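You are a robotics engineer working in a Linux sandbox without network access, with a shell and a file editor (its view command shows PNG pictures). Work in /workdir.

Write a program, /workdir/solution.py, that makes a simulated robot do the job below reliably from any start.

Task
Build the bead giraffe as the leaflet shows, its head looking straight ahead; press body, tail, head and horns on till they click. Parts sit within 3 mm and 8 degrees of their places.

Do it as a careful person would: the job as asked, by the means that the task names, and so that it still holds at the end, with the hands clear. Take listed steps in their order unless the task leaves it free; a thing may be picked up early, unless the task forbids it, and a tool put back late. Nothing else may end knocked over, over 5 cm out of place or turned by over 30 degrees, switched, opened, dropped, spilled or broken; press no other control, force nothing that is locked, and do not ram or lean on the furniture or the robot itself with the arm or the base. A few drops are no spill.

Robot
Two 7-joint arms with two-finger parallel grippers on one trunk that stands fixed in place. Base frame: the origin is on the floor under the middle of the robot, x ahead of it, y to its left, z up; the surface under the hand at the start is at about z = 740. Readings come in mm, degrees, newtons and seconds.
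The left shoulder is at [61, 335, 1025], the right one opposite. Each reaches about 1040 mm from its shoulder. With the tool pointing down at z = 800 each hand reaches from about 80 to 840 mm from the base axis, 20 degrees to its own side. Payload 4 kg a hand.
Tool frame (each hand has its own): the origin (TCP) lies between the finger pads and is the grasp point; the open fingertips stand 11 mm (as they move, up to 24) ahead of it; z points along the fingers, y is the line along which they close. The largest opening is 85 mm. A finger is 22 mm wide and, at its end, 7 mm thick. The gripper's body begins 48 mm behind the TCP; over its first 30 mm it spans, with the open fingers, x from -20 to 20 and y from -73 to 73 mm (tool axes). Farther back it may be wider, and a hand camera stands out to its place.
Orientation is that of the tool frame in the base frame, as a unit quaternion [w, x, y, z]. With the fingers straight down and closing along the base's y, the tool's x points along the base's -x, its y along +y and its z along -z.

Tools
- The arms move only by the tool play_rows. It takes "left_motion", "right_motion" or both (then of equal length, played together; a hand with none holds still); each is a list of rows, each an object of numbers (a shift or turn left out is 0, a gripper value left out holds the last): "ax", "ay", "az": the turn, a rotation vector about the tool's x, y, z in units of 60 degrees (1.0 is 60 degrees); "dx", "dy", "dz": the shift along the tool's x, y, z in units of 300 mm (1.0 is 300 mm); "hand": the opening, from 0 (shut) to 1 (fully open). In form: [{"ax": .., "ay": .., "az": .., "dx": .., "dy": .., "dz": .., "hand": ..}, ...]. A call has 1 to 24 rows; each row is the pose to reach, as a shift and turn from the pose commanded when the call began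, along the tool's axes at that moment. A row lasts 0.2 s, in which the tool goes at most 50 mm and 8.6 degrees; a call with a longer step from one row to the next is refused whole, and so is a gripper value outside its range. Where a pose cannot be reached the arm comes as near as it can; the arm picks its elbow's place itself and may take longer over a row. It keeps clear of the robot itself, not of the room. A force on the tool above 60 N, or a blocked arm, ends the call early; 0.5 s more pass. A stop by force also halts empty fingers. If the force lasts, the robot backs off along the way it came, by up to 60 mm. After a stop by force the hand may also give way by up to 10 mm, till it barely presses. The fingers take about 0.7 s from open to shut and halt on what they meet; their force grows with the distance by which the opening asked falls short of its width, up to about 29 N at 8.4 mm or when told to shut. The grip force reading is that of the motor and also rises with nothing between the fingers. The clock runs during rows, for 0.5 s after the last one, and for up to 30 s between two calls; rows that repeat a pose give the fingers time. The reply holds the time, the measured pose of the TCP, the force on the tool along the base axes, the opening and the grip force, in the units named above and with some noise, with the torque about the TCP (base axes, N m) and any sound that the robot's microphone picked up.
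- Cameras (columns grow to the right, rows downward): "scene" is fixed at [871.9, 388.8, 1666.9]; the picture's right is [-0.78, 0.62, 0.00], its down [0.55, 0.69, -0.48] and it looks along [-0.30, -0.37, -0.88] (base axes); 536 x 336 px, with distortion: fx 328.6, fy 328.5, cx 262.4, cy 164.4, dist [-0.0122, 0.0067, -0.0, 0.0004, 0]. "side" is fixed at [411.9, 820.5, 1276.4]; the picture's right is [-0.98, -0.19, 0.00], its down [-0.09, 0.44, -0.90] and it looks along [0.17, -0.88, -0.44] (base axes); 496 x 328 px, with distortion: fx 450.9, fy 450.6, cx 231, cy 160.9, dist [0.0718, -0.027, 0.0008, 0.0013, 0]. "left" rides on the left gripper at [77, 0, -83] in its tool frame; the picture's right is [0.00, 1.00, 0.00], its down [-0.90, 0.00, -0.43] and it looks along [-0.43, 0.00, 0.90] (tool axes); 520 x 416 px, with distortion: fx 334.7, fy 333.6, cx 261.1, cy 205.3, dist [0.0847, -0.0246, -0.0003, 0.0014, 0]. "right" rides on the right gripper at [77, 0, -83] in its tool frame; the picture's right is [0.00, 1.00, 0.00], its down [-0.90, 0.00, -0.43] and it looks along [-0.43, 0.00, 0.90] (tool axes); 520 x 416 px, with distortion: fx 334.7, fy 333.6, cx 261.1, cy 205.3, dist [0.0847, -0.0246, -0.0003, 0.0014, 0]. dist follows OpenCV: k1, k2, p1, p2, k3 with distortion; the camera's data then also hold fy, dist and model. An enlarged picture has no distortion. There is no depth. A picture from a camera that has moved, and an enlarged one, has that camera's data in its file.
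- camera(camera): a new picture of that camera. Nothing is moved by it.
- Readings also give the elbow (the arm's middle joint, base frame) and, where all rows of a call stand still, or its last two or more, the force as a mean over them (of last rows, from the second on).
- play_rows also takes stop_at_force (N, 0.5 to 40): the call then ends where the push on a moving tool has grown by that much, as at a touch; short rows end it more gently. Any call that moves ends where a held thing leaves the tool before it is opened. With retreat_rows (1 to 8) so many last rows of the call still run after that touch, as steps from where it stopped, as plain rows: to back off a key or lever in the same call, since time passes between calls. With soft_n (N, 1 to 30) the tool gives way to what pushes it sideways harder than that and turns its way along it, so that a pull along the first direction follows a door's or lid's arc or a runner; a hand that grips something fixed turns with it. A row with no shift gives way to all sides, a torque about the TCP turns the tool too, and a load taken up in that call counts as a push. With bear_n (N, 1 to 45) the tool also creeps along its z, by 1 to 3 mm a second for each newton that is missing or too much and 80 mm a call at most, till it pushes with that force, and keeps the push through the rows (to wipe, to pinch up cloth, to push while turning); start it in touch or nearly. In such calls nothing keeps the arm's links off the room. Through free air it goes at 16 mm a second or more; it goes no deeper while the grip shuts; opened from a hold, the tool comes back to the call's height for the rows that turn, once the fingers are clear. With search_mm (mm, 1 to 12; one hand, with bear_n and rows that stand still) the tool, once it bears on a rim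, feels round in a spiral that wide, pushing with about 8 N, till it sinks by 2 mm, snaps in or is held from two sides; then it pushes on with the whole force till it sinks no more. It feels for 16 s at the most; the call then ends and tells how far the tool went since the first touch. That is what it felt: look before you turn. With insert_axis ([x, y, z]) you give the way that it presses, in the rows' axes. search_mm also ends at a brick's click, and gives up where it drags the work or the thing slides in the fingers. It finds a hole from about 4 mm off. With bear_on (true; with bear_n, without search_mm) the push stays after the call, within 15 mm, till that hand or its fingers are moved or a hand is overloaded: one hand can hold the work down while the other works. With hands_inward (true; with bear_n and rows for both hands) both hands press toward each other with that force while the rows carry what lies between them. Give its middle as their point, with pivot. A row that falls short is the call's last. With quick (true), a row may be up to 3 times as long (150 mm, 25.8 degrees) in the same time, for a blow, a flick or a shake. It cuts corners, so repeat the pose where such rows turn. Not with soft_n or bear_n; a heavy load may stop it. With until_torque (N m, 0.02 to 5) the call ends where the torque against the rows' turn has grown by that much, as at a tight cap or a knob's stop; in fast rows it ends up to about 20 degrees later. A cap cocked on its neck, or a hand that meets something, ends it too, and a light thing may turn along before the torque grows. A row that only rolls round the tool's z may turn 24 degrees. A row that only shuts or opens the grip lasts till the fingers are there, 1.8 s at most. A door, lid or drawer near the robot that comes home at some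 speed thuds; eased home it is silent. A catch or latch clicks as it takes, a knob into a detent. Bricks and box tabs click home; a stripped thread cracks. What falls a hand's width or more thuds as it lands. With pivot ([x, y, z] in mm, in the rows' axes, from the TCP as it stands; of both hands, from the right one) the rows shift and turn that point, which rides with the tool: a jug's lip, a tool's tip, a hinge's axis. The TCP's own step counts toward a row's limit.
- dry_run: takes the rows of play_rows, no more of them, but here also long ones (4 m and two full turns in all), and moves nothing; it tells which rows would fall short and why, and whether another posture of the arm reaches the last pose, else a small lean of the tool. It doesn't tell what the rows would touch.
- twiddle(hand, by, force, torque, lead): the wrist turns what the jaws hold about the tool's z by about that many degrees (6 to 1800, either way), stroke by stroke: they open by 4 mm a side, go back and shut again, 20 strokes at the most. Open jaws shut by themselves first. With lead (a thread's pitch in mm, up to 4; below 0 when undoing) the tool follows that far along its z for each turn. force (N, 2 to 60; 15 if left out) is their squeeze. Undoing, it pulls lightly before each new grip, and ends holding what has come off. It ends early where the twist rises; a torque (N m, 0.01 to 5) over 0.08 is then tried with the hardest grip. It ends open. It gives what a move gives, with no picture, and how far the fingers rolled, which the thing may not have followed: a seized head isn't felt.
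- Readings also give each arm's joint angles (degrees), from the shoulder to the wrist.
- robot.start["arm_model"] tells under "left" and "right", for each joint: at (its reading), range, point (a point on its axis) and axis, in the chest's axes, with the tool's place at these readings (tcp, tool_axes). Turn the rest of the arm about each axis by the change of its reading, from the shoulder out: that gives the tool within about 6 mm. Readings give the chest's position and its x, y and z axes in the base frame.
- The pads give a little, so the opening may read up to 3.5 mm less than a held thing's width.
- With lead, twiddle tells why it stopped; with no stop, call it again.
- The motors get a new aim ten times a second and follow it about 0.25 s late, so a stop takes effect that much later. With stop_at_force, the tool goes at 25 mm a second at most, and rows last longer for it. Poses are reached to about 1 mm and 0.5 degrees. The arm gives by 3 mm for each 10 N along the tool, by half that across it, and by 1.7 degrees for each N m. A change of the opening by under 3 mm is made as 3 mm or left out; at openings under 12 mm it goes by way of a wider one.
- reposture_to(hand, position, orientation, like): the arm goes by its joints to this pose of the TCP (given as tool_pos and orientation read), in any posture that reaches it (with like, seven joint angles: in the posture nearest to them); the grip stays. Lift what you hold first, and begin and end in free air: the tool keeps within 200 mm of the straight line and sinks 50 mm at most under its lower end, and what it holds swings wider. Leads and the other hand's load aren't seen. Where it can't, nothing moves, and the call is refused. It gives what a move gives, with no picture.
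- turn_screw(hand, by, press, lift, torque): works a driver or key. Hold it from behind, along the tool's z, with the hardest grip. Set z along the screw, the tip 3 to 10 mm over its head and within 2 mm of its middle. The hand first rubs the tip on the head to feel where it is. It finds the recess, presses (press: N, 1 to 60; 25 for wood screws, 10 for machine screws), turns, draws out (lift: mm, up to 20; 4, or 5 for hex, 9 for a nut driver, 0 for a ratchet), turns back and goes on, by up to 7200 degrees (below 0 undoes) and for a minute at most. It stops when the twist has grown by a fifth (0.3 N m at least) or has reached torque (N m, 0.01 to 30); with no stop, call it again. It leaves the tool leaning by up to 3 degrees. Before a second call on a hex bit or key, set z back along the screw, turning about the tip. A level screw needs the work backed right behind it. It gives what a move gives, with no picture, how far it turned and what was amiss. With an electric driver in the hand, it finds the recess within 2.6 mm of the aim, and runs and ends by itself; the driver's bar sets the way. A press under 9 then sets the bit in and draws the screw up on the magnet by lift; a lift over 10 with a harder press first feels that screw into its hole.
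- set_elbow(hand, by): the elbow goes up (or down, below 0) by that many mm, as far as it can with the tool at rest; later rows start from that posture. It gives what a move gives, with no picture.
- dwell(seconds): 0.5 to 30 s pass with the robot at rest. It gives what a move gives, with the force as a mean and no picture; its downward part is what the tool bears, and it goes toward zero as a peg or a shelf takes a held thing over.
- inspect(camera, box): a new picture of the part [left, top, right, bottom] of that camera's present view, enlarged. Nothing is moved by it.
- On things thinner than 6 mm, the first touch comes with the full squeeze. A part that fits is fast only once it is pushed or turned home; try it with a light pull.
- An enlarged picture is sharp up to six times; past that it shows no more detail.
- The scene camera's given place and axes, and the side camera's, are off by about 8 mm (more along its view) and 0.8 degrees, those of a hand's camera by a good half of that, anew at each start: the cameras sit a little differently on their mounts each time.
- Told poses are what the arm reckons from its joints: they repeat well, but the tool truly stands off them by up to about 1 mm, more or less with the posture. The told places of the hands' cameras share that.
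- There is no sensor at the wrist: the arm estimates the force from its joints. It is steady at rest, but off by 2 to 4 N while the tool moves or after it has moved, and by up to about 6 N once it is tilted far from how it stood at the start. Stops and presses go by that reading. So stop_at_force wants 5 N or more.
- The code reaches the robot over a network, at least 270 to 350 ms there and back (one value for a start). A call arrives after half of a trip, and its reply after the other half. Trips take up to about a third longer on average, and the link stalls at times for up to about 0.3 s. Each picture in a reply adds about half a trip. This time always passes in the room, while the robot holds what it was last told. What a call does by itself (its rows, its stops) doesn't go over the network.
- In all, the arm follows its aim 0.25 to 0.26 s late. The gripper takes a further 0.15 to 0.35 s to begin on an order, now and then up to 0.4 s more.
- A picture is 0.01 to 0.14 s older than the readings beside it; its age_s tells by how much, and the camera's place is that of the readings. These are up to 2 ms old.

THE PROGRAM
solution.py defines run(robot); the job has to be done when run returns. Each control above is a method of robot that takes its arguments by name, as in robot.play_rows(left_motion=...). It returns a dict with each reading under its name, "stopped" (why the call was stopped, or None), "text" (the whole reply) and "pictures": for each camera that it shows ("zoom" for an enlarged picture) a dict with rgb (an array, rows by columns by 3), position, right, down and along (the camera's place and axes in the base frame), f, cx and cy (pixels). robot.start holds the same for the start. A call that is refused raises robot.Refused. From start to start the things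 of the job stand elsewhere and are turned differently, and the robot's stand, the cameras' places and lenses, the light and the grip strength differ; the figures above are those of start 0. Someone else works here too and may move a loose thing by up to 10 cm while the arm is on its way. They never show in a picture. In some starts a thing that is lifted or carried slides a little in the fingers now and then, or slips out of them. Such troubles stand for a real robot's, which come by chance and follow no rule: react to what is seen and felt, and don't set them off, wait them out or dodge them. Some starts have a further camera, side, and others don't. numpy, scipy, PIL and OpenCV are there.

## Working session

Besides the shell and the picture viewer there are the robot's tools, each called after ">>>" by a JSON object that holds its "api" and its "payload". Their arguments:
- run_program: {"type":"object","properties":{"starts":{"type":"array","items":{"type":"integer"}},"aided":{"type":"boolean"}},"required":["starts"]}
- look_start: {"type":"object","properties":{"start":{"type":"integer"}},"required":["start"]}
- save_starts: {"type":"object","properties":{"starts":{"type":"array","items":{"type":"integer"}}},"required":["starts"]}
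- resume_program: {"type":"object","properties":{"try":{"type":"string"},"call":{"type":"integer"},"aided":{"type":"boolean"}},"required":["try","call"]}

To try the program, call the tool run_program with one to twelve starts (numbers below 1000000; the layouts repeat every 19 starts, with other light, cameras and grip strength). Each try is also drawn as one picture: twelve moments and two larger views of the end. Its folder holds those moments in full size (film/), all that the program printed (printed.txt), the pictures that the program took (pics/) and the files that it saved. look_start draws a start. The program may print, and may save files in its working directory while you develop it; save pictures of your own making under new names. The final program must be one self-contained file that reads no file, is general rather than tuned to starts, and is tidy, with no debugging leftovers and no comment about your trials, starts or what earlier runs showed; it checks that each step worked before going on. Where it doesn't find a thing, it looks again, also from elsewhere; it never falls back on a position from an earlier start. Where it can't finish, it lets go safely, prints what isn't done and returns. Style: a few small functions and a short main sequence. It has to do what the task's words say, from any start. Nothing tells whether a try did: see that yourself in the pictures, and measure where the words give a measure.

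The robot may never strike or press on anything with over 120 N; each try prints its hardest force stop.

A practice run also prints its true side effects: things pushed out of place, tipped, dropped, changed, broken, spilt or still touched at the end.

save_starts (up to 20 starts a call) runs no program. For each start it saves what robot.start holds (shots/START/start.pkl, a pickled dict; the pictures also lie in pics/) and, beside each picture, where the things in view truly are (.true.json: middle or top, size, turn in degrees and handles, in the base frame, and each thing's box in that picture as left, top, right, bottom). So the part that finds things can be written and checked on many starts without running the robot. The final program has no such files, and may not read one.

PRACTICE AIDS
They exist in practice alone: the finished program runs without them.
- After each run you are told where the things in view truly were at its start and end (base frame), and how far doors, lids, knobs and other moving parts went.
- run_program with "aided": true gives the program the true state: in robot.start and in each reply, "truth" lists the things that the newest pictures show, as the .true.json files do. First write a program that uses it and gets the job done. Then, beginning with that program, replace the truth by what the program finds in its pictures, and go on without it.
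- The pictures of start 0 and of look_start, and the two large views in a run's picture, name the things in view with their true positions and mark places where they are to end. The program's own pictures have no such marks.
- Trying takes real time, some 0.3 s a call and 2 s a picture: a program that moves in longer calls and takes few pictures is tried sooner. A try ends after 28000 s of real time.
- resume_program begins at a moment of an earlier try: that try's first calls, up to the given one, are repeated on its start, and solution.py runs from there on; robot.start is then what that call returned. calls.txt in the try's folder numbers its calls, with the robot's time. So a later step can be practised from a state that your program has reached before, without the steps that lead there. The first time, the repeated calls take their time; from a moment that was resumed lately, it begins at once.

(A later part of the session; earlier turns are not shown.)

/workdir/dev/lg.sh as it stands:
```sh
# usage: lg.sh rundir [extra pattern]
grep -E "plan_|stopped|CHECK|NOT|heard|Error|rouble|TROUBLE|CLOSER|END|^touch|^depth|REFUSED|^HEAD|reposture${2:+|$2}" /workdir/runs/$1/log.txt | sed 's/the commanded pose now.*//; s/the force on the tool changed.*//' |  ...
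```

```bash
cd /workdir; bash dev/lg.sh 044_start60 | tail -90 | head -70; grep -n "thud" runs/044_start60/log.txt | cut -c1-200; ls runs/044_start60
```

```text
  plan_shift cpu1 r c2.2 w6 tip[33.  -6.1 46.9] lean40/50 b13 body[783.5 -57.7 773. ] y-129.9 t90.0 s0.63
  plan_shift cpu5 r c2.5 w18 tip[ 2.3  0.  11.3] lean63/50 b81 leg[830.6  12.3 756.3] y34.8 t68.9 s0.69
542 t1006 shift>set_down>feel r 13 [543.8 204.6 775. ] F [-1.  -0.5 -1.1] o 17.6 J57,74,-25,56,82,74,59 stopped in row 13 (right hand): 
  plan_mount cpu0 l c0.0 w18 tip[ 0.  0. 22.] lean0/0 b31 leg[560.6 200.1 768.5] y-14.9 t0.0 s0.69
549 reposture_to pick>use>park 
depth leg (0, 0) 11.5 11.5
CHECKPOINT 578 8 leg
  plan_mount cpu0 l c0.8 w6 tip[33.  -2.9 42.4] lean20/20 b45 body[660.8 -40.4 764. ] y-165.1 t0.0 s0.63
depth body (0, 0) 8.2 8.2
613 t1149 build>press>feel l 20 [428.6  -1.7 885.2] F [-0.2 -0.3  0. ] o 0.0 J25,41,-24,83,11,65,-94 stopped in row 16 (left hand): 
touch [0.4 0.1 4.1]
616 t1153 build>press>push l 3 [428.4  -1.8 883.7] F [-3.3  1.3 13.5] o 0.0 J25,41,-24,83,11,65,-95 heard: snap
touch [0.2 0.  2.6] [-3.3  1.3 13.5]
CHECKPOINT 618 9 body
  plan_mount cpu0 r c1.6 w20 tip[-4.5  0.  25.7] lean15/90 b45 tail[ 668.1 -402.6  749.9] y29.4 t74.6 s0.73
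622 reposture_to pick>use>park 
depth tail (0, 0) 7.6 7.6
660 t1250 build>press>feel r 21 [458.6  -1.6 912.3] F [-2.7 -1.4 -3.1] o 0.0 J15,42,-44,82,30,68,-48 stopped in row 18 (right hand): 
touch [0.6 0.  2.2]
663 t1255 build>press>push r 3 [458.7  -1.6 910.6] F [-3.2 -1.8  9.7] o 0.0 J15,42,-44,83,30,67,-49 heard: snap
touch [0.7 0.  0.5] [-3.2 -1.8  9.7]
CHECKPOINT 665 10 tail
  plan_mount cpu0 r c0.1 w24 tip[0.  0.  3.5] lean0/0 b35 orange[ 522.7 -167.7  754. ] y-0.5 t0.0 s0.77
depth orange (0, 0) 11.0 11.0
CHECKPOINT 691 11 orange
  plan_mount cpu0 r c0.1 w24 tip[0.  0.  3.5] lean0/0 b35 yellow[ 620.1 -239.9  754. ] y13.8 t0.0 s0.76
depth yellow (0, 0) 11.3 11.3
CHECKPOINT 720 12 yellow
  plan_mount cpu0 r c0.1 w24 tip[0.  0.  3.5] lean0/0 b35 orange[ 452.8 -260.4  748. ] y-11.2 t0.0 s0.75
depth orange (0, 0) 10.5 10.5
CHECKPOINT 748 13 orange
  plan_mount cpu0 r c0.1 w24 tip[0.8 0.  3.6] lean10/10 b45 yellow[ 778.5 -223.   754. ] y25.8 t0.0 s0.78
depth yellow (0, 0) 10.6 10.6
CHECKPOINT 778 14 yellow
  plan_mount cpu0 r c0.1 w24 tip[0.  0.  3.5] lean0/0 b35 orange[ 647.3 -163.4  754. ] y-5.7 t0.0 s0.73
depth orange (0, 0) 11.5 11.5
CHECKPOINT 807 15 orange
  plan_shift cpu1 l c0.7 w24 tip[0.8 0.  3.6] lean16/10 b44 yellow[ 502.1 -102.2  752.1] y7.3 t23.8 s0.82
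  plan_mount cpu0 r c0.1 w24 tip[0.  0.  3.5] lean0/0 b35 yellow[ 559.4 -200.2  754. ] y-30.0 t0.0 s0.82
depth yellow (0, 0) 10.7 10.7
CHECKPOINT 858 16 yellow
  plan_mount cpu0 r c0.0 w35 tip[-2.6  0.   7.1] lean10/10 b45 head[ 732.8 -131.   760. ] y3.3 t0.0 s0.68
883 t1691 slide_on>engage>feel r 18 [381.1  -0.9 992.4] F [-1.9 -0.9 -3.2] o 36.0 J13,38,-50,77,19,83,-62 stopped in row 18 (right hand): 
depth head (0, 0) 3.9 4.6
887 t1696 mount>slide_on>push r 3 [381.   -0.5 987.1] F [-4.2 -1.6  8.3] o 36.0 J13,38,-50,78,19,82,-62 heard: snap
CHECKPOINT 891 17 head
  plan_mount cpu0 r c3.0 w12 tip[-2.8  0.  15.5] lean9/80 b39 horn[ 630.9 -424.2  746.2] y-73.8 t88.8 s0.71
  plan_mount cpu0 r c1.6 w12 tip[-4.2  0.  14.5] lean4/70 b29 horn[ 583.4 -389.8  749.4] y-6.8 t73.7 s0.63
  plan_mount cpu1 l c1.5 w12 tip[-4.4  0.  15.2] lean10/80 b39 horn[ 560.  -180.   753.6] y165.0 t90.0 s0.71
  plan_mount cpu1 l c1.5 w12 tip[-4.4  0.  15.2] lean10/80 b39 horn[ 560.  -180.   753.6] y165.0 t90.0 s0.63
  plan_mount cpu0 r c1.9 w12 tip[-4.5  0.  22. ] lean1/90 b46 horn[ 630.9 -424.2  746.2] y-73.8 t88.8 s0.71
  plan_mount cpu0 r c1.2 w12 tip[-2.9  0.   9.1] lean44/30 b63 horn[ 583.4 -389.8  749.4] y-6.8 t73.7 s0.63
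  plan_mount cpu0 r c1.5 w12 tip[-4.4  0.  15.2] lean10/80 b38 horn[ 560.  -180.   753.6] y165.0 t90.0 s0.71
  plan_mount cpu0 r c1.5 w12 tip[-4.4  0.  15.2] lean10/80 b38 horn[ 560.  -180.   753.6] y165.0 t90.0 s0.63
  plan_mount cpu0 r c1.3 w12 tip[-5.5  0.  21.1] lean6/80 b37 horn[ 583.4 -389.8  749.4] y-6.8 t73.7 s0.63
906 t1740 engage>approach>travel r 20 [ 330.9  -18.3 1049.2] F [-3.9 -0.1 -3.1] o 0.0 J-36,70,-91,107,3,49,42 heard: thud|stopped in row 20 (right hand): the held thing left the tool; the co
TROUBLE the horn slipped
907 t1742 recover>empty_hands>grip r 3 [ 330.8  -18.2 1049.5] F [-3.7 -0.4 -2.9] o 0.0 J-36,70,-91,107,3,49,42 heard: thud
CLOSER [ 332.   -18.6 1049.2] 260 out [] in []
926 reposture_to survey>use>park 
CHECKPOINT 1027 looked
  plan_mount cpu0 r c1.9 w12 tip[-4.5  0.  22. ] lean1/90 b46 horn[ 631.3 -424.1  746.1] y130.4 t89.4 s0.67
1042 reposture_to pick>use>park 
depth horn (0, 0) 6.9 6.9
1082 t2061 build>press>feel r 20 [ 384.    11.8 1029.9] F [-0.6  0.8 -0.6] o 0.0 J29,26,-27,79,12,78,-71 stopped in row 17 (right hand): 
touch [0.1 0.2 1.2]
1086 t2067 build>press>push r 3 [ 384.    13.1 1027. ] F [-1.4  3.5 14.7] o 0.0 J29,25,-27,80,12,76,-71 heard: snap
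touch [ 0.1  1.5 -1.7] [-1.4  3.5 14.7]
CHECKPOINT 1088 18 horn
TROUBLE no horn is in sight
2113:906 t1740 engage>approach>travel r 20 [ 330.9  -18.3 1049.2] F [-3.9 -0.1 -3.1] o 0.0 J-36,70,-91,107,3,49,42 heard: thud|stopped in row 20 (right hand): the held thing left the tool; the command
2115:907 t1742 recover>empty_hands>grip r 3 [ 330.8  -18.2 1049.5] F [-3.7 -0.4 -2.9] o 0.0 J-36,70,-91,107,3,49,42 heard: thud
calls.txt
cp1027.pkl
cp1088.pkl
cp1203.pkl
cp1318.pkl
cp1448.pkl
cp1563.pkl
cp1678.pkl
cp1689.pkl
cp172.pkl
cp198.pkl
cp224.pkl
cp249.pkl
cp278.pkl
cp308.pkl
cp337.pkl
cp376.pkl
cp405.pkl
cp510.pkl
cp578.pkl
cp618.pkl
cp665.pkl
cp691.pkl
cp720.pkl
cp748.pkl
cp778.pkl
cp807.pkl
cp858.pkl
cp891.pkl
dump
film
film.png
log.txt
ov
pics
printed.txt
solution.py
```

```bash
cd /workdir; cat src/30_arm.py
```

```text
# ---------------------------------------------------------------- arms

UPPER_ARM, FOREARM, WRIST = 421.0, 314.5, 309.5
AT_EASE = [-85, 35, -105, 103, 35, 90, 85]  # joint angles of a parked arm
FLANGE = pose(WRIST * Z, turn(180 * Z))  # the tool as seen from the wrist's last joint


def rows_from(start, poses, opening=None):
    rows, turned = [], np.zeros(3)
    for T in poses:
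        step = inverse(start) @ T
        short = turn_of(step[:3, :3])
        turned = min(short, short - 360 * unit(short), key=lambda v: np.linalg.norm(v - turned))
        values = [*(step[:3, 3] / 300), *(turned / 60)]
        rows.append(dict(zip(('dx', 'dy', 'dz', 'ax', 'ay', 'az'), map(float, values))))
        if opening is not None:
            rows[-1]['hand'] = float(np.clip(opening / 85, 0, 1))
    return rows


def wrapped(degrees):
    return (degrees + 180) % 360 - 180


def wrist_near(angles, others):
    """Of the wrist angles that give the same turn of the hand as these, the ones nearest to others."""
    alike = [others + wrapped(these - others) for these in (angles, angles * (1, -1, 1) + (180, 0, 180))]
    return min(alike, key=lambda these: np.abs(these - others) @ (1, 0.5, 0))


class Arm:
    def __init__(self, robot, world, side):
        self.robot, self.world, self.side = robot, world, side
        self.outward = Y if side == 'left' else -Y
        self.reading, self.offset = robot.start, np.zeros(3)
        self.shoulder = np.add(robot.start['chest position'], robot.start['arm_model'][side]['point'][1])
        self.aim, self.readings = self.pose, 1  # the commanded pose, and how many readings vouch for it
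        picture = robot.start['pictures'][side]
        self.mount = inverse(self.pose) @ camera_pose(picture)
        self.lens = picture['f'], np.array([picture['cx'], picture['cy']]), np.array(picture['rgb'].shape[1::-1])
        self.correction = np.eye(4)
        self.white = np.ones(3)
        self.load = None  # the held thing, posed in the tool frame
        self.source, self.width = None, 0  # the hand's pose and opening when it took that thing
        self.tried = []  # poses that were tried for the present step

    def read(self, name):
        return np.array(self.reading[f'{self.side}_{name}'], float)

    @property
    def pose(self):
        R = Rotation.from_quat(np.roll(self.read('orientation'), -1)).as_matrix()
        return pose(self.read('tool_pos') + self.offset, R)

    @property
    def opening(self):
        return float(self.read('opening'))

    def fingers(self, T):
        return Thing('fingers', T, finger_solids(self.opening))

    def held(self, T):
        """The held thing as it lies in the room when the hand is at a pose."""
        return self.load.at(T @ self.load.pose)

    # -- reach

    def elbow(self, T):
        """Where the elbow will be about, and the distance from shoulder to wrist."""
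        line = T[..., :3, 3] - WRIST * T[..., :3, 2] - self.shoulder
        span = np.linalg.norm(line, axis=-1, keepdims=True)
        along = (UPPER_ARM ** 2 - FOREARM ** 2 + span ** 2) / (2 * span)
        across = unit(np.cross(Z, line)) * self.outward[1]
        up = unit(Z - unit(line) * unit(line)[..., 2:])
        height = np.sqrt(np.maximum(UPPER_ARM ** 2 - along ** 2, 100))
        return self.shoulder + unit(line) * along + height * (0.9 * up + 0.436 * across), span[..., 0]

    def strain(self, T):
        """0 where the arm is at ease, rising as it nears its limits, the trunk or the table, and infinite beyond."""
        elbow, span = self.elbow(T)
        wrist = T[..., :3, 3] - WRIST * T[..., :3, 2]
        bend = angle(wrist - elbow, T[..., :3, 2])
        local = np.einsum('...i,...ij->...j', wrist - elbow, T[..., :3, :3])
        roll = np.abs(np.degrees(np.arctan2(local[..., 1], local[..., 0])))
        slack = np.stack([(726 - span) / 35, (span - 290) / 60, (114 - bend) / 12, (bend - 12) / 20, (172 - roll) / 20,
                          (wrist[..., 0] - 100) / 90, (wrist[..., 2] - TABLE - 95) / 50])
        return np.where(slack.min(0) > 0, (np.maximum(1 - slack, 0) ** 2).sum(0), np.inf)

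    def forearm(self, T):
        """The forearm's frame at the wrist, as it will be about when the hand is at a pose."""
        elbow, wrist = self.elbow(T)[0], point(T, -WRIST * Z)
        along, hinge = unit(wrist - elbow), unit(np.cross(elbow - self.shoulder, wrist - elbow))
        return pose(wrist, np.c_[np.cross(hinge, along), hinge, along])

    def posture(self, angles):
        """The hand's pose at these joint angles."""
        model, T = self.robot.start['arm_model'][self.side], pose(self.robot.start['chest position'])
        for p, axis, by in zip(np.array(model['point']), np.array(model['axis']), np.subtract(angles, model['at'])):
            T = T @ pose(p, turn(by * axis)) @ pose(-p)
        return T @ pose(model['tcp'], Rotation.from_matrix(np.transpose(model['tool_axes'])).as_matrix())

    def leaning(self, spin, lean, place):
        """The hand's frame with its wrist leaning toward the shoulder, as seen from a place."""
        return hand_frame(spin, unit(np.cross(Z, self.shoulder - place)) * lean)

    # -- moving

    def call(self, poses, opening=None, **options):
        """Plays poses as rows and keeps track of the commanded pose; returns why it was stopped, if it was."""
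        try:
            self.reading = self.robot.play_rows(**{self.side + '_motion': rows_from(self.aim, poses, opening)}, **options)
        except self.robot.Refused as refusal:
            raise Trouble(f'a move was refused: {refusal}')
        self.world.clicked |= bool(re.search('heard:.*(snap|click)', self.reading['text']))
        miss = inverse(poses[-1]) @ self.pose
        if self.reading['stopped'] or np.linalg.norm(miss[:3, 3]) > 2.5:
            self.aim, self.readings = self.pose, 0
        else:
            self.readings = min(self.readings + 1, 6)
            self.aim = poses[-1] @ pose(miss[:3, 3] / self.readings, turn(turn_of(miss[:3, :3]) / self.readings))
        if self.load and self.opening < self.width - 3.5:
            raise Trouble(f'the {self.load.kind} slipped', self.pose[:3, 3])
        return self.reading['stopped']

    def follow(self, poses, retrace=True):
        """Plays poses; where the arm cannot follow them, it goes back the way it came."""
        poses = [self.aim] + poses + poses[-1:]
        for i in range(1, len(poses), 20):
            if self.call(poses[i:i + 20]):
                raise Trouble(f"the {self.side} arm was stopped: {self.reading['stopped']}", self.pose[:3, 3])
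            misses = np.abs((self.pose - poses[:i + 20]) * (100, 100, 100, 1)).max((1, 2))
            if misses[-1] > 20:
                passed = poses[:misses.argmin()][::-1]
                if retrace and passed:
                    self.follow(self.line(passed[0]) + passed, retrace=False)
                raise Trouble(f'the {self.side} arm fell short', look=False)

    def line(self, goal, millimetres=30):
        return sampled(straight(self.aim, goal), millimetres, 6, ease=True)

    def glide(self, goal, millimetres=30):
        self.follow(self.line(goal, millimetres))

    def feel(self, goal, force, millimetres):
        """Moves straight to a goal unless the tool meets something; returns the distance that is left."""
        poses, way = self.line(goal, millimetres), unit(goal[:3, 3] - self.aim[:3, 3])
        for i in range(0, len(poses), 24):
            if self.call(poses[i:i + 24], stop_at_force=force):
                break
        return (goal[:3, 3] - self.pose[:3, 3]) @ way

    def push(self, most, lowest):
        """From a touch, presses straight down, harder and harder, until something clicks or a force or height is reached."""
        idle, start, goal = self.read('contact_force'), self.pose, self.aim
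        for _ in range(16):
            force, drift = self.read('contact_force') - idle, self.pose[:3, 3] - start[:3, 3]
            if self.world.clicked or force[2] > most or self.pose[2, 3] < lowest:
                break
            goal = shifted(goal, (0.15 * force - 0.8 * drift) * (1, 1, 0) - 3.2 * Z)
            if self.call([goal] * 3):
                break
            self.aim = goal

    def grip(self, opening):
        self.call([self.aim] * 3, opening)

    def in_reach(self, poses):
        if len(poses) > 24:
            poses = [poses[i] for i in np.linspace(0, len(poses) - 1, 24).round().astype(int)]
        try:
            reply = self.robot.dry_run(**{self.side + '_motion': rows_from(self.aim, poses)})
        except self.robot.Refused:
            return False
        return 'fall short' not in reply['text']

    def skin(self):
        hand = hand_skin(self.opening)
        return hand if self.load is None else np.concatenate([hand, self.load.skin()])

    def sweep(self, a, b, turns):
        """The path on which the wrist goes straight and its three joints turn evenly, the last one by further full turns."""
        forearm = straight(self.forearm(a), self.forearm(b))
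        start, end = (Rotation.from_matrix((inverse(forearm(share)) @ T @ FLANGE)[:3, :3]).as_euler('ZYZ', degrees=True)
                      for share, T in enumerate((a, b)))
        start = wrist_near(start, self.read('joint angles')[4:] * (self.outward[1], 1, self.outward[1]))
        flipped = start[1] < 0
        if flipped or abs(end[0] - start[0]) > 330:
            end = wrist_near(end, start)
        end[2] = wrapped(end[2]) + 360 * turns
        detour = 0 if flipped else max(min(abs(end[0] - start[0]), 110) - start[1] - end[1], 0) / 2  # a straight wrist may flip

        def path(share):
            first, bend, last = start + share * (end - start) + detour * np.sin(np.pi * share) * Y
            return forearm(share) @ pose(R=turn(first * Z) @ turn(bend * Y) @ turn(last * Z)) @ FLANGE

        return path if flipped or abs(end[2]) < 215 else None

    def ways(self, goal, turns, margin, aside):
        """Ways up, across and down to a goal, the lowest first; they keep a margin from everything, save at cramped ends."""
        def gap(leg):
            return clearance(sampled(leg, 10, 5), points, things, 15).min()

        points, things, low = self.skin(), self.world.obstacles(), max(self.aim[2, 3], goal[2, 3])
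        room = min(clearance([self.aim, goal], points, things).min() - 1, margin)
        for height in (low, *np.arange(low + 40, 1200, 40)):
            stops = [self.aim, self.stepped_aside(self.aim, aside), self.stepped_aside(goal, aside), goal]
            stops[2:2] = [self.drawn_in(shifted(T, (height - T[2, 3]) * Z)) for T in stops[1:3]]
            across = self.sweep(*stops[2:4], turns)
            legs = [across if i == 2 else straight(a, b)
                    for i, (a, b) in enumerate(zip(stops, stops[1:])) if i == 2 or not np.allclose(a, b)]
            if across and all(gap(leg) >= (margin if leg is across else room) for leg in legs):
                yield legs

    def routes(self, goal):
        """A few ways to a goal for each sense in which the hand can turn; narrow ones only if there are no others."""
        for turns in (0, 1, -1):
            for margin, aside in ((12, 0), (8, 50), (4, 0)):
                legs = None
                for legs in itertools.islice(self.ways(goal, turns, margin, aside), 0, 10, 2):
                    yield legs
                if legs:
                    break

    def stepped_aside(self, T, by):
        """The pose, moved away from the giraffe if that is near."""
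        away = (T[:3, 3] - self.world.giraffe.centre) * (1, 1, 0) if self.world.giraffe else 999 * X
        return shifted(T, by * unit(away) * (np.linalg.norm(away) < 250))

    def drawn_in(self, T):
        """The pose, moved toward the shoulder if it lies beyond the arm's length."""
        while self.elbow(T)[1] > 726 and T[0, 3] > 300:
            T = shifted(T, 8 * unit(self.shoulder - T[:3, 3]) * (1, 1, 0))
        return T

    def spread(self, opening):
        """Sets the empty fingers, after rising as far as they need to move freely."""
        points = np.concatenate([hand_skin(width) for width in np.linspace(self.opening, opening, 8)])
        poses = [shifted(self.aim, height * Z) for height in range(0, 200, 20)]
        free = np.argmax(np.minimum(clearance(poses, points, self.world.obstacles()), 6))
        if free and not self.travel(poses[free]):
            raise Trouble(f'the {self.side} hand found no room for its fingers')
        self.grip(opening)

    def travel(self, goal, beyond=()):
        """Goes to a goal if there is a way, and the poses beyond it can be reached from there."""
        for legs in self.routes(goal):
            if self.in_reach([T for leg in legs for T in sampled(leg, 100, 25)] + list(beyond)):
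                speed = (44, 7.6) if self.load is None else (36, 7)
                path = []
                for leg in legs:
                    path += path[-1:] + sampled(leg, *speed, ease=True)
                self.follow(path)
                return True
        return False

    def wound(self):
        """Whether the shoulder joints have drifted toward their ends, or the wrist has flipped over."""
        yaw, pitch, roll, _, _, bend, _ = self.read('joint angles')
        return pitch < 3 or not -120 < yaw < 80 or not -145 < roll < 70 or bend < 0

    def unflip(self):
        """Bends a wrist that has flipped over back through its straight position."""
        angles = self.read('joint angles')
        self.follow(sampled(lambda share: self.posture(angles + share * (50 - angles[5]) * np.eye(7)[5]), 44, 7.6, ease=True))

    def park(self, afresh=False):
        """Takes the hand out to the side, and unwinds the arm there if need be."""
        goal = self.posture(AT_EASE)
        there = np.linalg.norm(self.pose[:3, 3] - goal[:3, 3]) < 10 or self.travel(goal)
        if not there and not self.travel(shifted(self.aim, max(1120 - self.aim[2, 3], 0) * Z)):
            raise Trouble(f'the {self.side} arm found no way back')
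        if there and self.read('joint angles')[5] < 0:
            self.unflip()
            there, afresh = self.travel(goal), True
        if afresh or not there or self.wound():
            try:
                self.reading = self.robot.reposture_to(
                    hand=self.side, position=goal[:3, 3].tolist(), like=AT_EASE,
                    orientation=np.roll(Rotation.from_matrix(goal[:3, :3]).as_quat(), 1).tolist())
            except self.robot.Refused as refusal:
                if not there:
                    raise Trouble(f'the {self.side} arm found no way back: {refusal}')
            self.aim, self.readings = self.pose, 1

    # -- looking

    def picture(self, box):
        reply = self.robot.inspect(camera=self.side, box=[float(b) for b in box])
        return View(reply['pictures']['zoom'], self)

    def zoom(self, target, size):
        """An enlarged picture that takes in a ball of the given size about a place."""
        f, centre, extent = self.lens
        q = point(inverse(self.pose @ self.mount @ self.correction), target)
        middle = centre + f * q[:2] / q[2]
        half = np.minimum(f * size / 2 * np.linalg.norm(q) / q[2] ** 2 * np.array([1.25, 1]), extent / 2)
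        middle = np.clip(middle, half, extent - half)
        return self.picture([*(middle - half), *(middle + half)])

    def viewpoint(self, R, target, reach, ahead=18, aside=0):
        """The pose that shows a place at these angles from the fingers' direction."""
        ray = unit(np.array([-np.tan(np.radians(ahead)), np.tan(np.radians(aside)), 1]))
        return pose(target - R @ (self.mount[:3, 3] + reach * ray), R)

    def visit(self, goals, margin=12):
        """Goes to the first of the goals that is free and can be reached."""
        for goal in goals:
            free = np.isfinite(self.strain(goal)) and clearance(goal, self.skin(), self.world.obstacles())[0] > margin
            if free and self.travel(goal):
                return True
        return False
```

```bash
cd /workdir; cat src/70_plan.py src/60_world.py
```

```text
# ---------------------------------------------------------------- choosing grasps

# A step puts a part's origin at a seat on the base. The part first meets its mates, the rod tips
# or the hole, when it is higher by entry. Parts that click are pressed at a point of their own.
Step = namedtuple('Step', 'kind seat mates entry press', defaults=(None,))
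HEAD_SEAT = np.subtract(NECK_ROD, NECK_SOCKET)
STEPS = [
    *(Step('hoof', (x, y, 20), [(x, y, 94)], 74) for x, y in LEG_RODS),
    *(Step('leg', (x, y, 36), [(x, y, 94)], 58) for x, y in LEG_RODS),
    Step('body', (0, 0, 81.5), [(x, y, 94) for x, y in LEG_RODS], 12.5, (-5, 0, 36)),
    Step('tail', (*TAIL_HOLE, 117.5), [(*TAIL_HOLE, 117.5)], PIN, (0, 0, 28.7)),
    *(Step(kind, (*NECK_ROD, 117.5 + 16 * i), [(*NECK_ROD, 226.5)], 109 - 16 * i) for i, kind in enumerate(('orange', 'yellow') * 3)),
    Step('head', (*HEAD_SEAT, 214), [(*NECK_ROD, 226.5)], 12.5, (*NECK_SOCKET, 28)),
    *(Step('horn', (*HEAD_SEAT + xy, 242), [(*HEAD_SEAT + xy, 242)], PIN, (0, 0, 22.8)) for xy in HORN_HOLES),
]
HEAD = STEPS[-3]

# Where a part can be pinched: the middle, the line of closing, the width there, and how little it is liked.
PINCHES = {
    'base': [((33, 0, 45), Y, 44, 0), ((-33, 0, 45), Y, 34, 0)],
    'block': [((x, 0, 10), Y, 40, abs(x) / 50) for x in (-44, -22, 0, 22, 44)],
    'hoof': [((0, 0, 8), Y, 21, 0), ((0, 0, 11), Y, 21, 0.4), ((0, 0, 13), Y, 21, 1), ((0, 0, 8), Z, 16, 1)],
    'leg': [((0, 0, 30), Y, 18, 0), ((0, 0, 21), Y, 18, 0.2), ((0, 0, 38), Y, 18, 0.3), ((0, 0, 22.5), Z, 45, 1)],
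    'orange': [((0, 0, 8), Y, 24, 0), ((0, 0, 11), Y, 24, 0.4), ((0, 0, 13), Y, 24, 1), ((0, 0, 8), Z, 16, 1)],
    'body': [((-15, 0, 20), Y, 54, 0), ((-28, 0, 20), Y, 54, 0.4), ((-10, 0, 18), Z, 36, 0)]
            + [((*NECK_ROD, z), X, 6, z / 35 - 1) for z in (52, 66, 85, 110)],
    'head': [((-4, 0, 15), Y, 35.4, 0), ((8, 0, 15), Y, 35.4, 0.4), ((0, 0, 14), Z, 28, 0)],
    'horn': [((0, 0, 16), Y, 12.2, 0), ((0, 0, 6.7), Z, 32, 1)],
    'tail': [((0, 0, 19.7), Y, 20, 0), ((0, 0, 9.7), Z, 38, 1)],
}
PINCHES['yellow'] = PINCHES['orange']

# How a part is set down: upright if that can be done, else on a side from which it can be raised.
STANCES = {'base': [0 * X], 'block': [0 * X], 'body': [0 * X, 90 * X, -90 * X], 'head': [0 * X, 90 * Y], 'horn': [90 * Y], 'tail': [78 * Y],
           **dict.fromkeys(BEADS, [0 * X, 90 * Y])}
SPINS = np.array([pose(R=turn(heading * Z)) for heading in ROUND])
PLAY, HOVER = 7, 55

Grip = namedtuple('Grip', 'pose width')
Move = namedtuple('Move', 'cost arm part grip take put')


def grips(kind):
    """The hand's poses in a part's frame, their widths and their costs."""
    found = []
    for middle, across, width, cost in PINCHES[kind]:
        start = np.c_[np.cross(across, -Z), across, -Z] if across is not Z else np.c_[Y, Z, X]
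        spins = [0] if kind in SMALL else [0, 180]
        pitches = [0] if kind in SMALL and across is Z else range(-180, 180, 10)
        asides = (0, -6, 6, -7.5, 7.5) if kind == 'horn' else (0, -6, 6)
        for spin, pitch, aside, (depth, shallow) in itertools.product(spins, pitches, asides, ((8, 0), (4.5, 0.1), (2.8, 0.8))):
            T = pose(middle, start @ turn(spin * Z) @ turn(pitch * Y)) @ pose((aside, 0, depth - fingertip(width)))
            found.append((T, width, cost + shallow + abs(aside) / 25))
    return map(np.array, zip(*found))


def spins_of(part):
    return SPINS if part.kind in SMALL else SPINS[:1]


def likenesses(part):
    """The poses in which a part looks as it does; those of a round part begin with a level y axis."""
    if part.kind not in SMALL:
        return part.pose[None]
    spins = part.pose @ pose(R=turn(np.degrees(np.arctan2(part.pose[2, 1], part.pose[2, 0])) * Z)) @ SPINS
    flip = pose(2 * part.bulk.middle, turn(180 * X))
    return np.concatenate([spins, spins @ flip]) if part.kind in BEADS else spins


def effort(world, arm, poses, widths, back=HOVER):
    """What hand poses cost the arm; infinite where it cannot take or leave them, or the fingertips would meet the table."""
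    lean = angle(poses[..., :3, 2], -Z)
    cost = arm.strain(poses + pose(45 * Z) - pose()) + (arm.strain(poses) + arm.strain(poses @ pose(-back * Z))) / 2
    cost += np.where(lean < 100, 0.3 * (lean / 45) ** 2, np.inf)
    for tried in arm.tried:
        cost += 1.5 * (np.abs(poses - tried)[..., :3, :].reshape(*cost.shape, 12) @ np.tile((1, 1, 1, 0.02), 3) < 1.2)
    free = np.isfinite(cost)
    widths = np.broadcast_to(widths, cost.shape)[free]
    for x, y in itertools.product((-11, 11), (-1, 1)):
        corner = np.stack([np.full(len(widths), x), y * (widths / 2 + 9), fingertip(widths), np.ones(len(widths))], -1)
        corner = (poses[free] @ corner[..., None])[:, :3, 0]
        cost[free] += np.where(corner[:, 2] > floor_under(corner, world.supports[:1]) + 1.2, 0, np.inf)
    return cost


def crowding(world, poses, width, things):
    """What nearness to things costs for hands that go through rows of poses."""
    points = hand_skin(width + PLAY)
    gaps = clearance(poses, points, things + world.furniture[2:], 8).reshape(len(poses), -1).min(1)
    floors = clearance(poses[:, 0], points, world.furniture[:2], 2)
    return np.where((gaps > 1) & (floors > 1), 2 * ramp(gaps, 8, 0) ** 2, np.inf)


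def way_in(poses):
    """The poses through which a hand takes or leaves a thing on the table."""
    return np.stack([poses, poses @ pose(-25 * Z), poses @ pose(-HOVER * Z), poses + pose(30 * Z) - pose()], 1)


def way_on(world, step, poses):
    """The poses through which a hand puts a part on, given those in which the part would be home."""
    heights = (0 if step.press else step.entry - 14, step.entry, step.entry + 25)
    return np.stack([poses + pose(height * world.giraffe.pose[:3, 2]) - pose() for height in heights], 1)


def ranked(costs, poses, further, count=24):
    """The best poses with their costs, once the further cost of the most promising ones is added."""
    order = [i for i in np.argsort(costs)[:count] if np.isfinite(costs[i])]
    totals = costs[order] + further(poses[order]) if order else []
    return sorted(((total, poses[i]) for total, i in zip(totals, order) if np.isfinite(total)), key=lambda pair: pair[0])


def cheapest(world, part, placings, liking=lambda arm, poses: 0):
    """The best move that takes a part up and puts it down in one of the ways that placings ranks."""
    poses, widths, costs = grips(part.kind)
    others, alone = [thing for thing in world.things() if thing is not part], [part.at(pose())]
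    takes = likenesses(part)[:, None] @ poses
    best = Move(np.inf, *[None] * 5)
    for arm in sorted(world.arms, key=lambda arm: np.linalg.norm(arm.shoulder - part.centre)):
        efforts = effort(world, arm, takes, widths) + costs + liking(arm, poses)
        for i in np.argsort(efforts.min(0)):
            if efforts[:, i].min() >= best.cost:
                break
            grip = Grip(poses[i], widths[i])
            if clearance(grip.pose, hand_skin(grip.width + 3), alone, 2)[0] < 1:
                continue
            puts = placings(arm, grip, best.cost - efforts[:, i].min())
            found = puts and ranked(efforts[:, i], takes[:, i], lambda T: crowding(world, way_in(T), grip.width, others))
            if found and found[0][0] + puts[0][0] < best.cost:
                best = Move(found[0][0] + puts[0][0], arm, part, grip, found[0][1], puts[0][1])
    return best


def mountings(world, arm, step, part, grip, budget=np.inf):
    """The hand's poses in which a part, gripped so, would be home."""
    poses = world.giraffe.pose @ pose(step.seat) @ spins_of(part) @ grip.pose
    others = [thing for thing in world.things() if thing is not part]
    costs = effort(world, arm, poses + pose(step.entry * Z) - pose(), grip.width, 0)
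    return ranked(np.where(costs < budget, costs, np.inf), poses,
                  lambda T: crowding(world, way_on(world, step, T), grip.width, others))


def plan_mount(world, step, part):
    def poor_view(arm, poses):
        slant = angle(apply(poses, arm.mount[None, :3, 3])[:, 0], Z)
        return 3 * ramp(slant - 13 * (part.kind == 'tail'), 30, 15) + 3 * ramp(slant, 60, 90) + 6 * ramp(slant, 95, 110)

    return cheapest(world, part, lambda arm, grip, budget: mountings(world, arm, step, part, grip, budget), poor_view)


def places_for(world, part, model):
    """Spots and headings at which a part might be set down, and how little they are liked."""
    if part.kind == 'block':
        steps = [(x, y, 0) for x in range(-36, 37, 6) for y in range(-36, 37, 6) if np.hypot(x, y) < 37]
        return np.array([shifted(part.pose, step) for step in steps]), np.linalg.norm(steps, axis=1) / 200
    spots = np.stack(np.meshgrid(np.arange(380, 740, 20.0), np.arange(-400, 401, 20.0), TABLE), -1).reshape(-1, 3)
    spots[:, 2] = floor_under(spots, world.supports[:1])
    headings = SPINS[:1] if part.kind in BEADS and model.pose[2, 2] > 0.9 else SPINS
    poses = (np.array([pose(spot) for spot in spots])[:, None] @ headings).reshape(-1, 4, 4)
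    moved_by = np.linalg.norm(poses[:, :3, 3] - part.centre, axis=1)
    if part.kind == 'base':
        return poses, moved_by / 60 + angle(poses[:, :3, 0], part.pose[:3, 0]) / 45
    if part.kind in PEGS:
        moved_by += 600 * ramp(np.abs(poses[:, 1, 3]), 100, 400)  # both arms should reach it
    return poses, moved_by / 400 + ramp(poses[:, 0, 3], 560, 760) + (1 + (poses[:, :3, :3] @ model.pose[:3, 2])[:, 0]) / 4


def free_places(world, part, stance):
    """Poses in which a part can be set down on a level floor with room around it, and their costs."""
    model = resting(part, turn(stance))
    poses, costs = places_for(world, part, model)
    keep = np.argsort(costs)[:4000]
    poses, costs = poses[keep], costs[keep]
    rim = apply(poses, model.skin(25)[:, :3] * (1, 1, 0) + 6 * unit(model.skin(25)[:, :3] * (1, 1, 0)))
    level = (np.abs(floor_under(rim, world.supports[:1]) - poses[:, 2:3, 3]) < 2).all(1)
    level &= world.furniture[0].distance(rim - 70 * Z).max(1) < -40
    poses, costs = poses[level] @ shifted(model.pose, 1.5 * Z), costs[level]
    others = [thing for thing in world.things() if thing is not part] + world.furniture[2:]
    gaps = clearance(poses, part.at(pose()).skin(12 if part.kind == 'block' else 22), others, 45)
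    costs = costs + np.where(gaps > 8, 2 * ramp(gaps, 45, 5) ** 2, np.inf)
    if part.kind != 'base':
        costs += len(world.built) / 12 * ramp(np.linalg.norm(poses[:, :3, 3] - world.giraffe.centre, axis=1), 240, 120)
    keep = np.argsort(costs)[:60]
    return poses[keep], costs[keep]


def placer(world, part, stance):
    """A function that ranks the hand's poses for setting a part down in a stance."""
    others = [thing for thing in world.things() if thing is not part]
    places, costs = free_places(world, part, stance)
    goals, costs = (places[:, None] @ spins_of(part)).reshape(-1, 4, 4), np.repeat(costs, len(spins_of(part)))

    def placings(arm, grip, budget=np.inf):
        totals = costs + effort(world, arm, goals @ grip.pose, grip.width)
        return ranked(np.where(totals < budget, totals, np.inf), goals @ grip.pose,
                      lambda T: crowding(world, way_in(T), grip.width, others), 8)

    return placings


def plan_shift(world, part):
    """The best move that sets a part down at a free place, as nearly upright as can be."""
    moves = (cheapest(world, part, placer(world, part, stance)) for stance in STANCES[part.kind])
    return next((move for move in moves if move.arm), None)


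# ---------------------------------------------------------------- the table and what is on it

STOCK = Counter(body=1, block=1, head=1, hoof=4, leg=4, orange=3, yellow=3, horn=2, tail=1)
SURVEY = [(330, 460, 10), (520, 460, 10), (680, 440, 10), (660, 130, 10), (520, 130, 10), (330, 130, 10),
          (420, 180, 190), (570, 180, 190), (720, 180, 190), (720, 500, 190), (570, 520, 190), (420, 520, 190)]
TILES = [(0, 0, 325, 260), (195, 0, 520, 260)]
BASE_VIEWS = [(200, 28, 0), (290, 0, 0), (200, 0, 0), (110, 0, 0), (110, 28, 0), (20, 0, 15), (20, 28, -10)]
SURE, LIKELY, DOUBTFUL = 0.6, 0.4, 0.25


class World:
    def __init__(self, robot):
        self.arms = [Arm(robot, self, side) for side in ('left', 'right')]
        self.furniture = [Thing('unseen', pose(), [box((150, -700, 600), (1200, 700, TABLE + 150))]),
                          Thing('unseen', pose((800, 0, TABLE), turn(-55 * Y)), [box((0, -700, -300), (450, 700, 0))])]
        self.giraffe, self.built, self.loose = None, [], []
        self.busy, self.calibrated = self.arms[0], False
        self.clicked = False  # whether the part that was put on last has been heard to click
        self.fixed = {'base'}  # what is not moved out of the way; the block may be, but only once

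    @property
    def supports(self):
        return [self.furniture[1]] + [self.giraffe] * (self.giraffe is not None)

    def things(self):
        return self.loose + [self.giraffe] * (self.giraffe is not None)

    def obstacles(self):
        return self.furniture + self.things()

    def around(self, thing):
        return [other for other in self.things() if other is not thing and other.distance(thing.centre) < 150]

    def missing(self):
        return STOCK - Counter(thing.kind for thing in self.loose + self.built)

    def remove(self, thing):
        if thing is self.giraffe:
            self.giraffe = None
        else:
            self.loose.remove(thing)

    def add(self, thing):
        if thing.kind == 'base':
            self.giraffe = settle(thing, self.supports[:1], 8)
        else:
            self.loose.append(settle(thing, self.supports, 8))
            self.fixed |= {thing.kind} & {'block'}

    def model(self, steps):
        """The giraffe as it is after these steps."""
        parts = [solid.shifted(step.seat) for step in steps for solid in SHAPES[step.kind]]
        return Thing('base', self.giraffe.pose, SHAPES['base'] + parts)

    def record(self, steps):
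        self.built, self.giraffe = steps, self.model(steps)

    def use(self, arm):
        """Gets an arm ready, and the other one out of its way."""
        self.arms[arm is self.arms[0]].park()
        if arm.wound():
            arm.park()
        self.busy = arm
        return arm

    # -- taking pictures

    def survey(self, arm):
        """Pictures of the arm's side of the table."""
        views, side = [], self.use(arm).outward[1]
        for x, y, spin in SURVEY:
            places = [np.array([x, y * side, z]) for z in (1000, 1060)]
            if arm.visit(pose(p, arm.leaning(spin * side, lean + 18 * (x > 700), p)) for p in places for lean in range(0, 40, 6)):
                views += [arm.picture(tile) for tile in TILES]
        return views

    def orbit(self, arm, place, size, reach, angles):
        """Pictures of a place, one for each spin, lean and angle aside that the arm can take."""
        side = self.use(arm).outward[1]
        return [arm.zoom(place, size) for spin, lean, aside in angles
                if arm.visit(arm.viewpoint(arm.leaning(spin * side, tilt, place), place, far, 12, aside)
                             for far in (reach, reach + 70) for tilt in range(lean, 50, 7))]

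    def look_over(self):
        """Calibrates the hand cameras and finds furniture, base and parts."""
        views = []
        for arm in self.arms:
            arm.correction = np.eye(4)
            own = self.survey(arm)
            arm.white = white_of(own)
            views += [view.develop() for view in own]
        base, furniture, places = find_base(views, SHAPES['base']), find_furniture(views), []
        for arm in self.arms:
            close = self.orbit(arm, base.centre + 37 * Z, 150, 270, BASE_VIEWS)
            base = calibrate(arm, base, close, furniture[1:2]) if len(close) > 2 else None
            if not base or match(base, close) < LIKELY:
                raise Trouble('the base was not seen well')
            places.append(base.centre)
        if np.linalg.norm(places[0] - places[1]) > 6:
            raise Trouble('the base has moved')
        for arm, place in zip(self.arms, places):
            arm.offset = np.mean(places, 0) - place
            arm.aim = shifted(arm.aim, arm.offset)
        self.furniture, self.giraffe = find_furniture(views), base.at(shifted(base.pose, arm.offset))
        self.calibrated = True
        self.take_stock(views)

    def look_again(self):
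        """Finds the giraffe and the loose parts anew."""
        views = [view for arm in self.arms for view in self.survey(arm)]
        guesses = [find_base(views, SHAPES['base'])] if self.giraffe is None else [self.giraffe, find_base(views, self.giraffe.shape)]
        found = max((recognise([guess], views, [], self.supports[:1]) for guess in guesses), key=lambda thing: thing.score)
        if found.score < DOUBTFUL:
            raise Trouble('the giraffe is not in sight')
        self.giraffe = settle(found, self.supports[:1])
        self.take_stock(views)

    def look_at_giraffe(self):
        views = self.orbit(self.busy, self.giraffe.centre + 37 * Z, 170, 270, BASE_VIEWS[2::2])
        found = recognise([self.giraffe], views, self.loose, self.supports[:1])
        if found.score < LIKELY:
            raise Trouble('the base is not where it was')
        self.giraffe = settle(found, self.supports[:1])

    def look_closer(self, place, size=130):
        place = np.r_[place[:2], MAT + 10]
        arm = min(self.arms, key=lambda arm: np.linalg.norm(arm.shoulder - place))
        views = self.orbit(arm, place, size, 170 + size / 2, [(10, 20, 0), (70, 0, -15), (190, 0, 0), (250, 15, 15)])
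        self.interpret(views, place[:2] + [[-0.6 * size], [0.6 * size]])

    # -- making sense of them

    def footprints(self, views, area):
        near = [thing for thing in self.things() if np.abs(thing.centre[:2] - area.mean(0)).max() < np.ptp(area, axis=0).max() / 2 + 150]
        return Footprints(views, area, near, self.supports, self.furniture)

    def adopt(self, guesses, views, least):
        """Adds the best of the guesses to the loose things, if the views confirm it and its place is free."""
        thing = recognise(guesses, views, self.things(), self.supports)
        if thing and thing.score > least and all(other.distance(thing.centre) > 2 for other in self.obstacles()):
            self.loose.append(settle(thing, self.supports))

    def interpret(self, views, area):
        """Checks the known things in an area against new views, and looks for further ones."""
        for thing in list(self.loose):
            if (np.clip(thing.centre[:2], *area) == thing.centre[:2]).all() and len(best_views(views, thing.centre, 3)) > 2:
                self.loose.remove(thing)
                self.adopt([thing], views, SURE if thing.kind in SMALL else LIKELY)
        for kind in ('body', 'block', 'head'):
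            if self.missing()[kind]:
                self.adopt(self.footprints(views, area).guesses([kind], area.mean(0), np.inf), views, LIKELY)
        for spot in self.footprints(views, area).spots():
            prints = self.footprints(best_views(views, spot, 9), spot[:2] + [[-48], [48]])
            self.adopt(prints.guesses(SMALL, spot, 14), views, LIKELY)

    def take_stock(self, views):
        """Interprets a survey, and looks closer at doubtful things and, while parts are missing, at unexplained spots."""
        self.interpret(views, AREA)
        for thing in list(self.loose):
            if thing in self.loose and thing.kind in SMALL and thing.score < SURE:
                self.look_closer(thing.centre)
        visited = [np.zeros(3)]
        while self.missing() and len(visited) < 12:
            spots = [spot for spot in self.footprints(views, AREA).spots() if np.linalg.norm(visited - spot, axis=1).min() > 30]
            if not spots:
                break
            visited.append(spots[0])
            self.look_closer(spots[0])
```

```bash
cd /workdir; sed -n 2085,2118p runs/044_start60/log.txt | cut -c1-260; grep -n "TROUBLE the left" -B8 -A6 runs/044_start60/log.txt | cut -c1-220
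```

```text
887 t1696 mount>slide_on>push r 3 [381.   -0.5 987.1] F [-4.2 -1.6  8.3] o 36.0 J13,38,-50,78,19,82,-62 heard: snap
888 t1698 mount>slide_on>glide r 2 [381.2  -0.5 987.2] F [-2.2  0.1 -6.1] o 36.0 J13,38,-50,78,19,83,-62 
889 t1700 mount>let_go>grip r 3 [381.2  -0.5 987.3] F [-2.7  0.1 -5.4] o 46.4 J13,38,-50,78,19,82,-62 
890 t1702 build>mount>glide r 7 [ 381.4   -0.9 1021.7] F [-1.7  0.1 -0.9] o 46.4 J14,36,-50,74,17,87,-61 
891 inspect seen>zoom>zoom 
  fit seen head[373.3  -1.1 968.1] y-179.9 t0.1 s0.00 moved [-0.9  0.1  0.1] [-0.  -0.1 -0.1] match 0.62
CHECKPOINT 891 17 head
  plan_mount cpu0 r c3.0 w12 tip[-2.8  0.  15.5] lean9/80 b39 horn[ 630.9 -424.2  746.2] y-73.8 t88.8 s0.71
  plan_mount cpu0 r c1.6 w12 tip[-4.2  0.  14.5] lean4/70 b29 horn[ 583.4 -389.8  749.4] y-6.8 t73.7 s0.63
  plan_mount cpu1 l c1.5 w12 tip[-4.4  0.  15.2] lean10/80 b39 horn[ 560.  -180.   753.6] y165.0 t90.0 s0.71
  plan_mount cpu1 l c1.5 w12 tip[-4.4  0.  15.2] lean10/80 b39 horn[ 560.  -180.   753.6] y165.0 t90.0 s0.63
  plan_mount cpu0 r c1.9 w12 tip[-4.5  0.  22. ] lean1/90 b46 horn[ 630.9 -424.2  746.2] y-73.8 t88.8 s0.71
  plan_mount cpu0 r c1.2 w12 tip[-2.9  0.   9.1] lean44/30 b63 horn[ 583.4 -389.8  749.4] y-6.8 t73.7 s0.63
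  plan_mount cpu0 r c1.5 w12 tip[-4.4  0.  15.2] lean10/80 b38 horn[ 560.  -180.   753.6] y165.0 t90.0 s0.71
  plan_mount cpu0 r c1.5 w12 tip[-4.4  0.  15.2] lean10/80 b38 horn[ 560.  -180.   753.6] y165.0 t90.0 s0.63
  plan_mount cpu0 r c1.3 w12 tip[-5.5  0.  21.1] lean6/80 b37 horn[ 583.4 -389.8  749.4] y-6.8 t73.7 s0.63
892 t1708 pick>spread>grip r 3 [ 381.3   -0.9 1021.5] F [-1.8  0.  -1. ] o 29.6 J14,36,-50,74,17,87,-61 
894 t1713 mount>pick>travel r 20 [ 579.4 -386.5  855.3] F [-2.  -1.2 -3.5] o 29.6 J-17,41,-24,89,26,53,-82 
895 t1714 mount>pick>travel r 3 [ 581.8 -387.8  825.1] F [-0.3  1.3 -2.5] o 29.6 J-18,44,-24,91,29,49,-85 
896 inspect pick>zoom>zoom 
  fit pick horn[ 581.4 -389.6  749.4] y113.5 t73.7 s0.63 moved [-2.   0.3  0. ] [ 0.   0.  -0.8] match 0.75
897 t1717 mount>pick>glide r 6 [ 580.9 -390.2  793.1] F [-1.7  0.  -4.8] o 29.6 J-17,46,-21,92,30,45,-87 
898 t1720 mount>pick>feel r 9 [ 582.  -392.4  769.9] F [-1.6  0.5 -3.7] o 29.6 J-15,48,-20,92,31,43,-88 
899 t1722 mount>pick>grip r 3 [ 582.  -392.4  769.9] F [-1.5  0.5 -3.6] o 12.8 J-15,48,-20,92,31,43,-88 
900 t1724 mount>pick>glide r 7 [ 581.6 -393.6  794.8] F [-1.2  0.6 -3. ] o 12.8 J-17,46,-22,91,30,46,-86 
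902 t1729 approach>visit>travel r 20 [ 492.2 -175.9  807.4] F [ 0.1  1.5 -1.7] o 12.8 J10,40,-21,102,29,44,-114 
903 t1730 approach>visit>travel r 3 [ 492.2 -176.6  793.8] F [-1.8  0.5 -2.9] o 12.8 J10,41,-20,102,30,42,-115 
905 t1736 engage>approach>travel r 20 [ 404.2 -136.8 1013.1] F [-4.1 -0.7 -4.8] o 12.8 J-8,27,-44,88,5,80,-59 
906 t1740 engage>approach>travel r 20 [ 330.9  -18.3 1049.2] F [-3.9 -0.1 -3.1] o 0.0 J-36,70,-91,107,3,49,42 heard: thud|stopped in row 20 (right hand): the held thing left the tool; the commanded pose is now the measured one
TROUBLE the horn slipped
907 t1742 recover>empty_hands>grip r 3 [ 330.8  -18.2 1049.5] F [-3.7 -0.4 -2.9] o 0.0 J-36,70,-91,107,3,49,42 heard: thud
909 t1747 orbit>visit>travel r 20 [ 298.   -76.1 1049.3] F [-3.1 -1.3 -3.2] o 0.0 J-32,35,-117,115,46,70,73 
910 t1749 orbit>visit>travel r 7 [298.3 -76.1 956.5] F [ 0.2  0.8 -3. ] o 0.0 J-25,35,-102,128,57,54,64 
911 inspect orbit>zoom>zoom 
924-405 inspect seen>zoom>zoom 
925-  fit seen leg[452.6 -14.4 798.5] y-179.5 t0.0 s0.00 moved [ 1.3 -0.5 -0. ] [0. 0. 0.] match 0.87
926-CHECKPOINT 405 7 leg
927-  plan_shift cpu15 l c3.2 w18 tip[ 2.8  0.  21. ] lean36/0 b118 leg[830.6  12.3 756.3] y34.8 t68.9 s0.69
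928-  plan_shift cpu1 r c2.2 w6 tip[33.  -5.1 45.9] lean50/40 b59 body[783.4 -57.6 773. ] y-129.8 t90.0 s0.63
929-406 dry park>travel>in_reach left hand would fall short: row 2 (row 2: joint 6 at its end (1 is at the shoulder); short by 5.0 mm and 0.0 degrees; another posture of the arm reaches the last pose)
930-407 dry park>travel>in_reach left hand would fall short: row 3, 4 (row 3: joint 6 at its end (1 is at the shoulder); short by 53.0 mm and 0.0 degrees; another posture of the arm reaches the last pose)
931-408 dry park>travel>in_reach left hand would fall short: row 3, 4, 5 (row 3: joint 6 at its end (1 is at the shoulder); short by 54.0 mm and 0.0 degrees; no clear posture reaches the last pose from here; it does with
932:TROUBLE the left arm found no way back
933-410 t768 survey>visit>travel l 20 [366.6 237.1 996.3] F [ 0.8 -1.1 -1. ] o 28.0 J-40,31,-79,103,24,78,68 
934-411 t771 survey>visit>travel l 10 [329.7 459.9 999.5] F [ 0.3 -1.  -1.4] o 28.0 J-83,52,-113,112,47,93,132 
935-412 inspect recover>look_again>survey 
936-413 inspect recover>look_again>survey 
937-415 t775 survey>visit>travel l 11 [520.1 459.8 999.4] F [-0.9 -0.2 -1.4] o 28.0 J-54,57,-93,81,57,97,140 
938-416 inspect recover>look_again>survey 
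```

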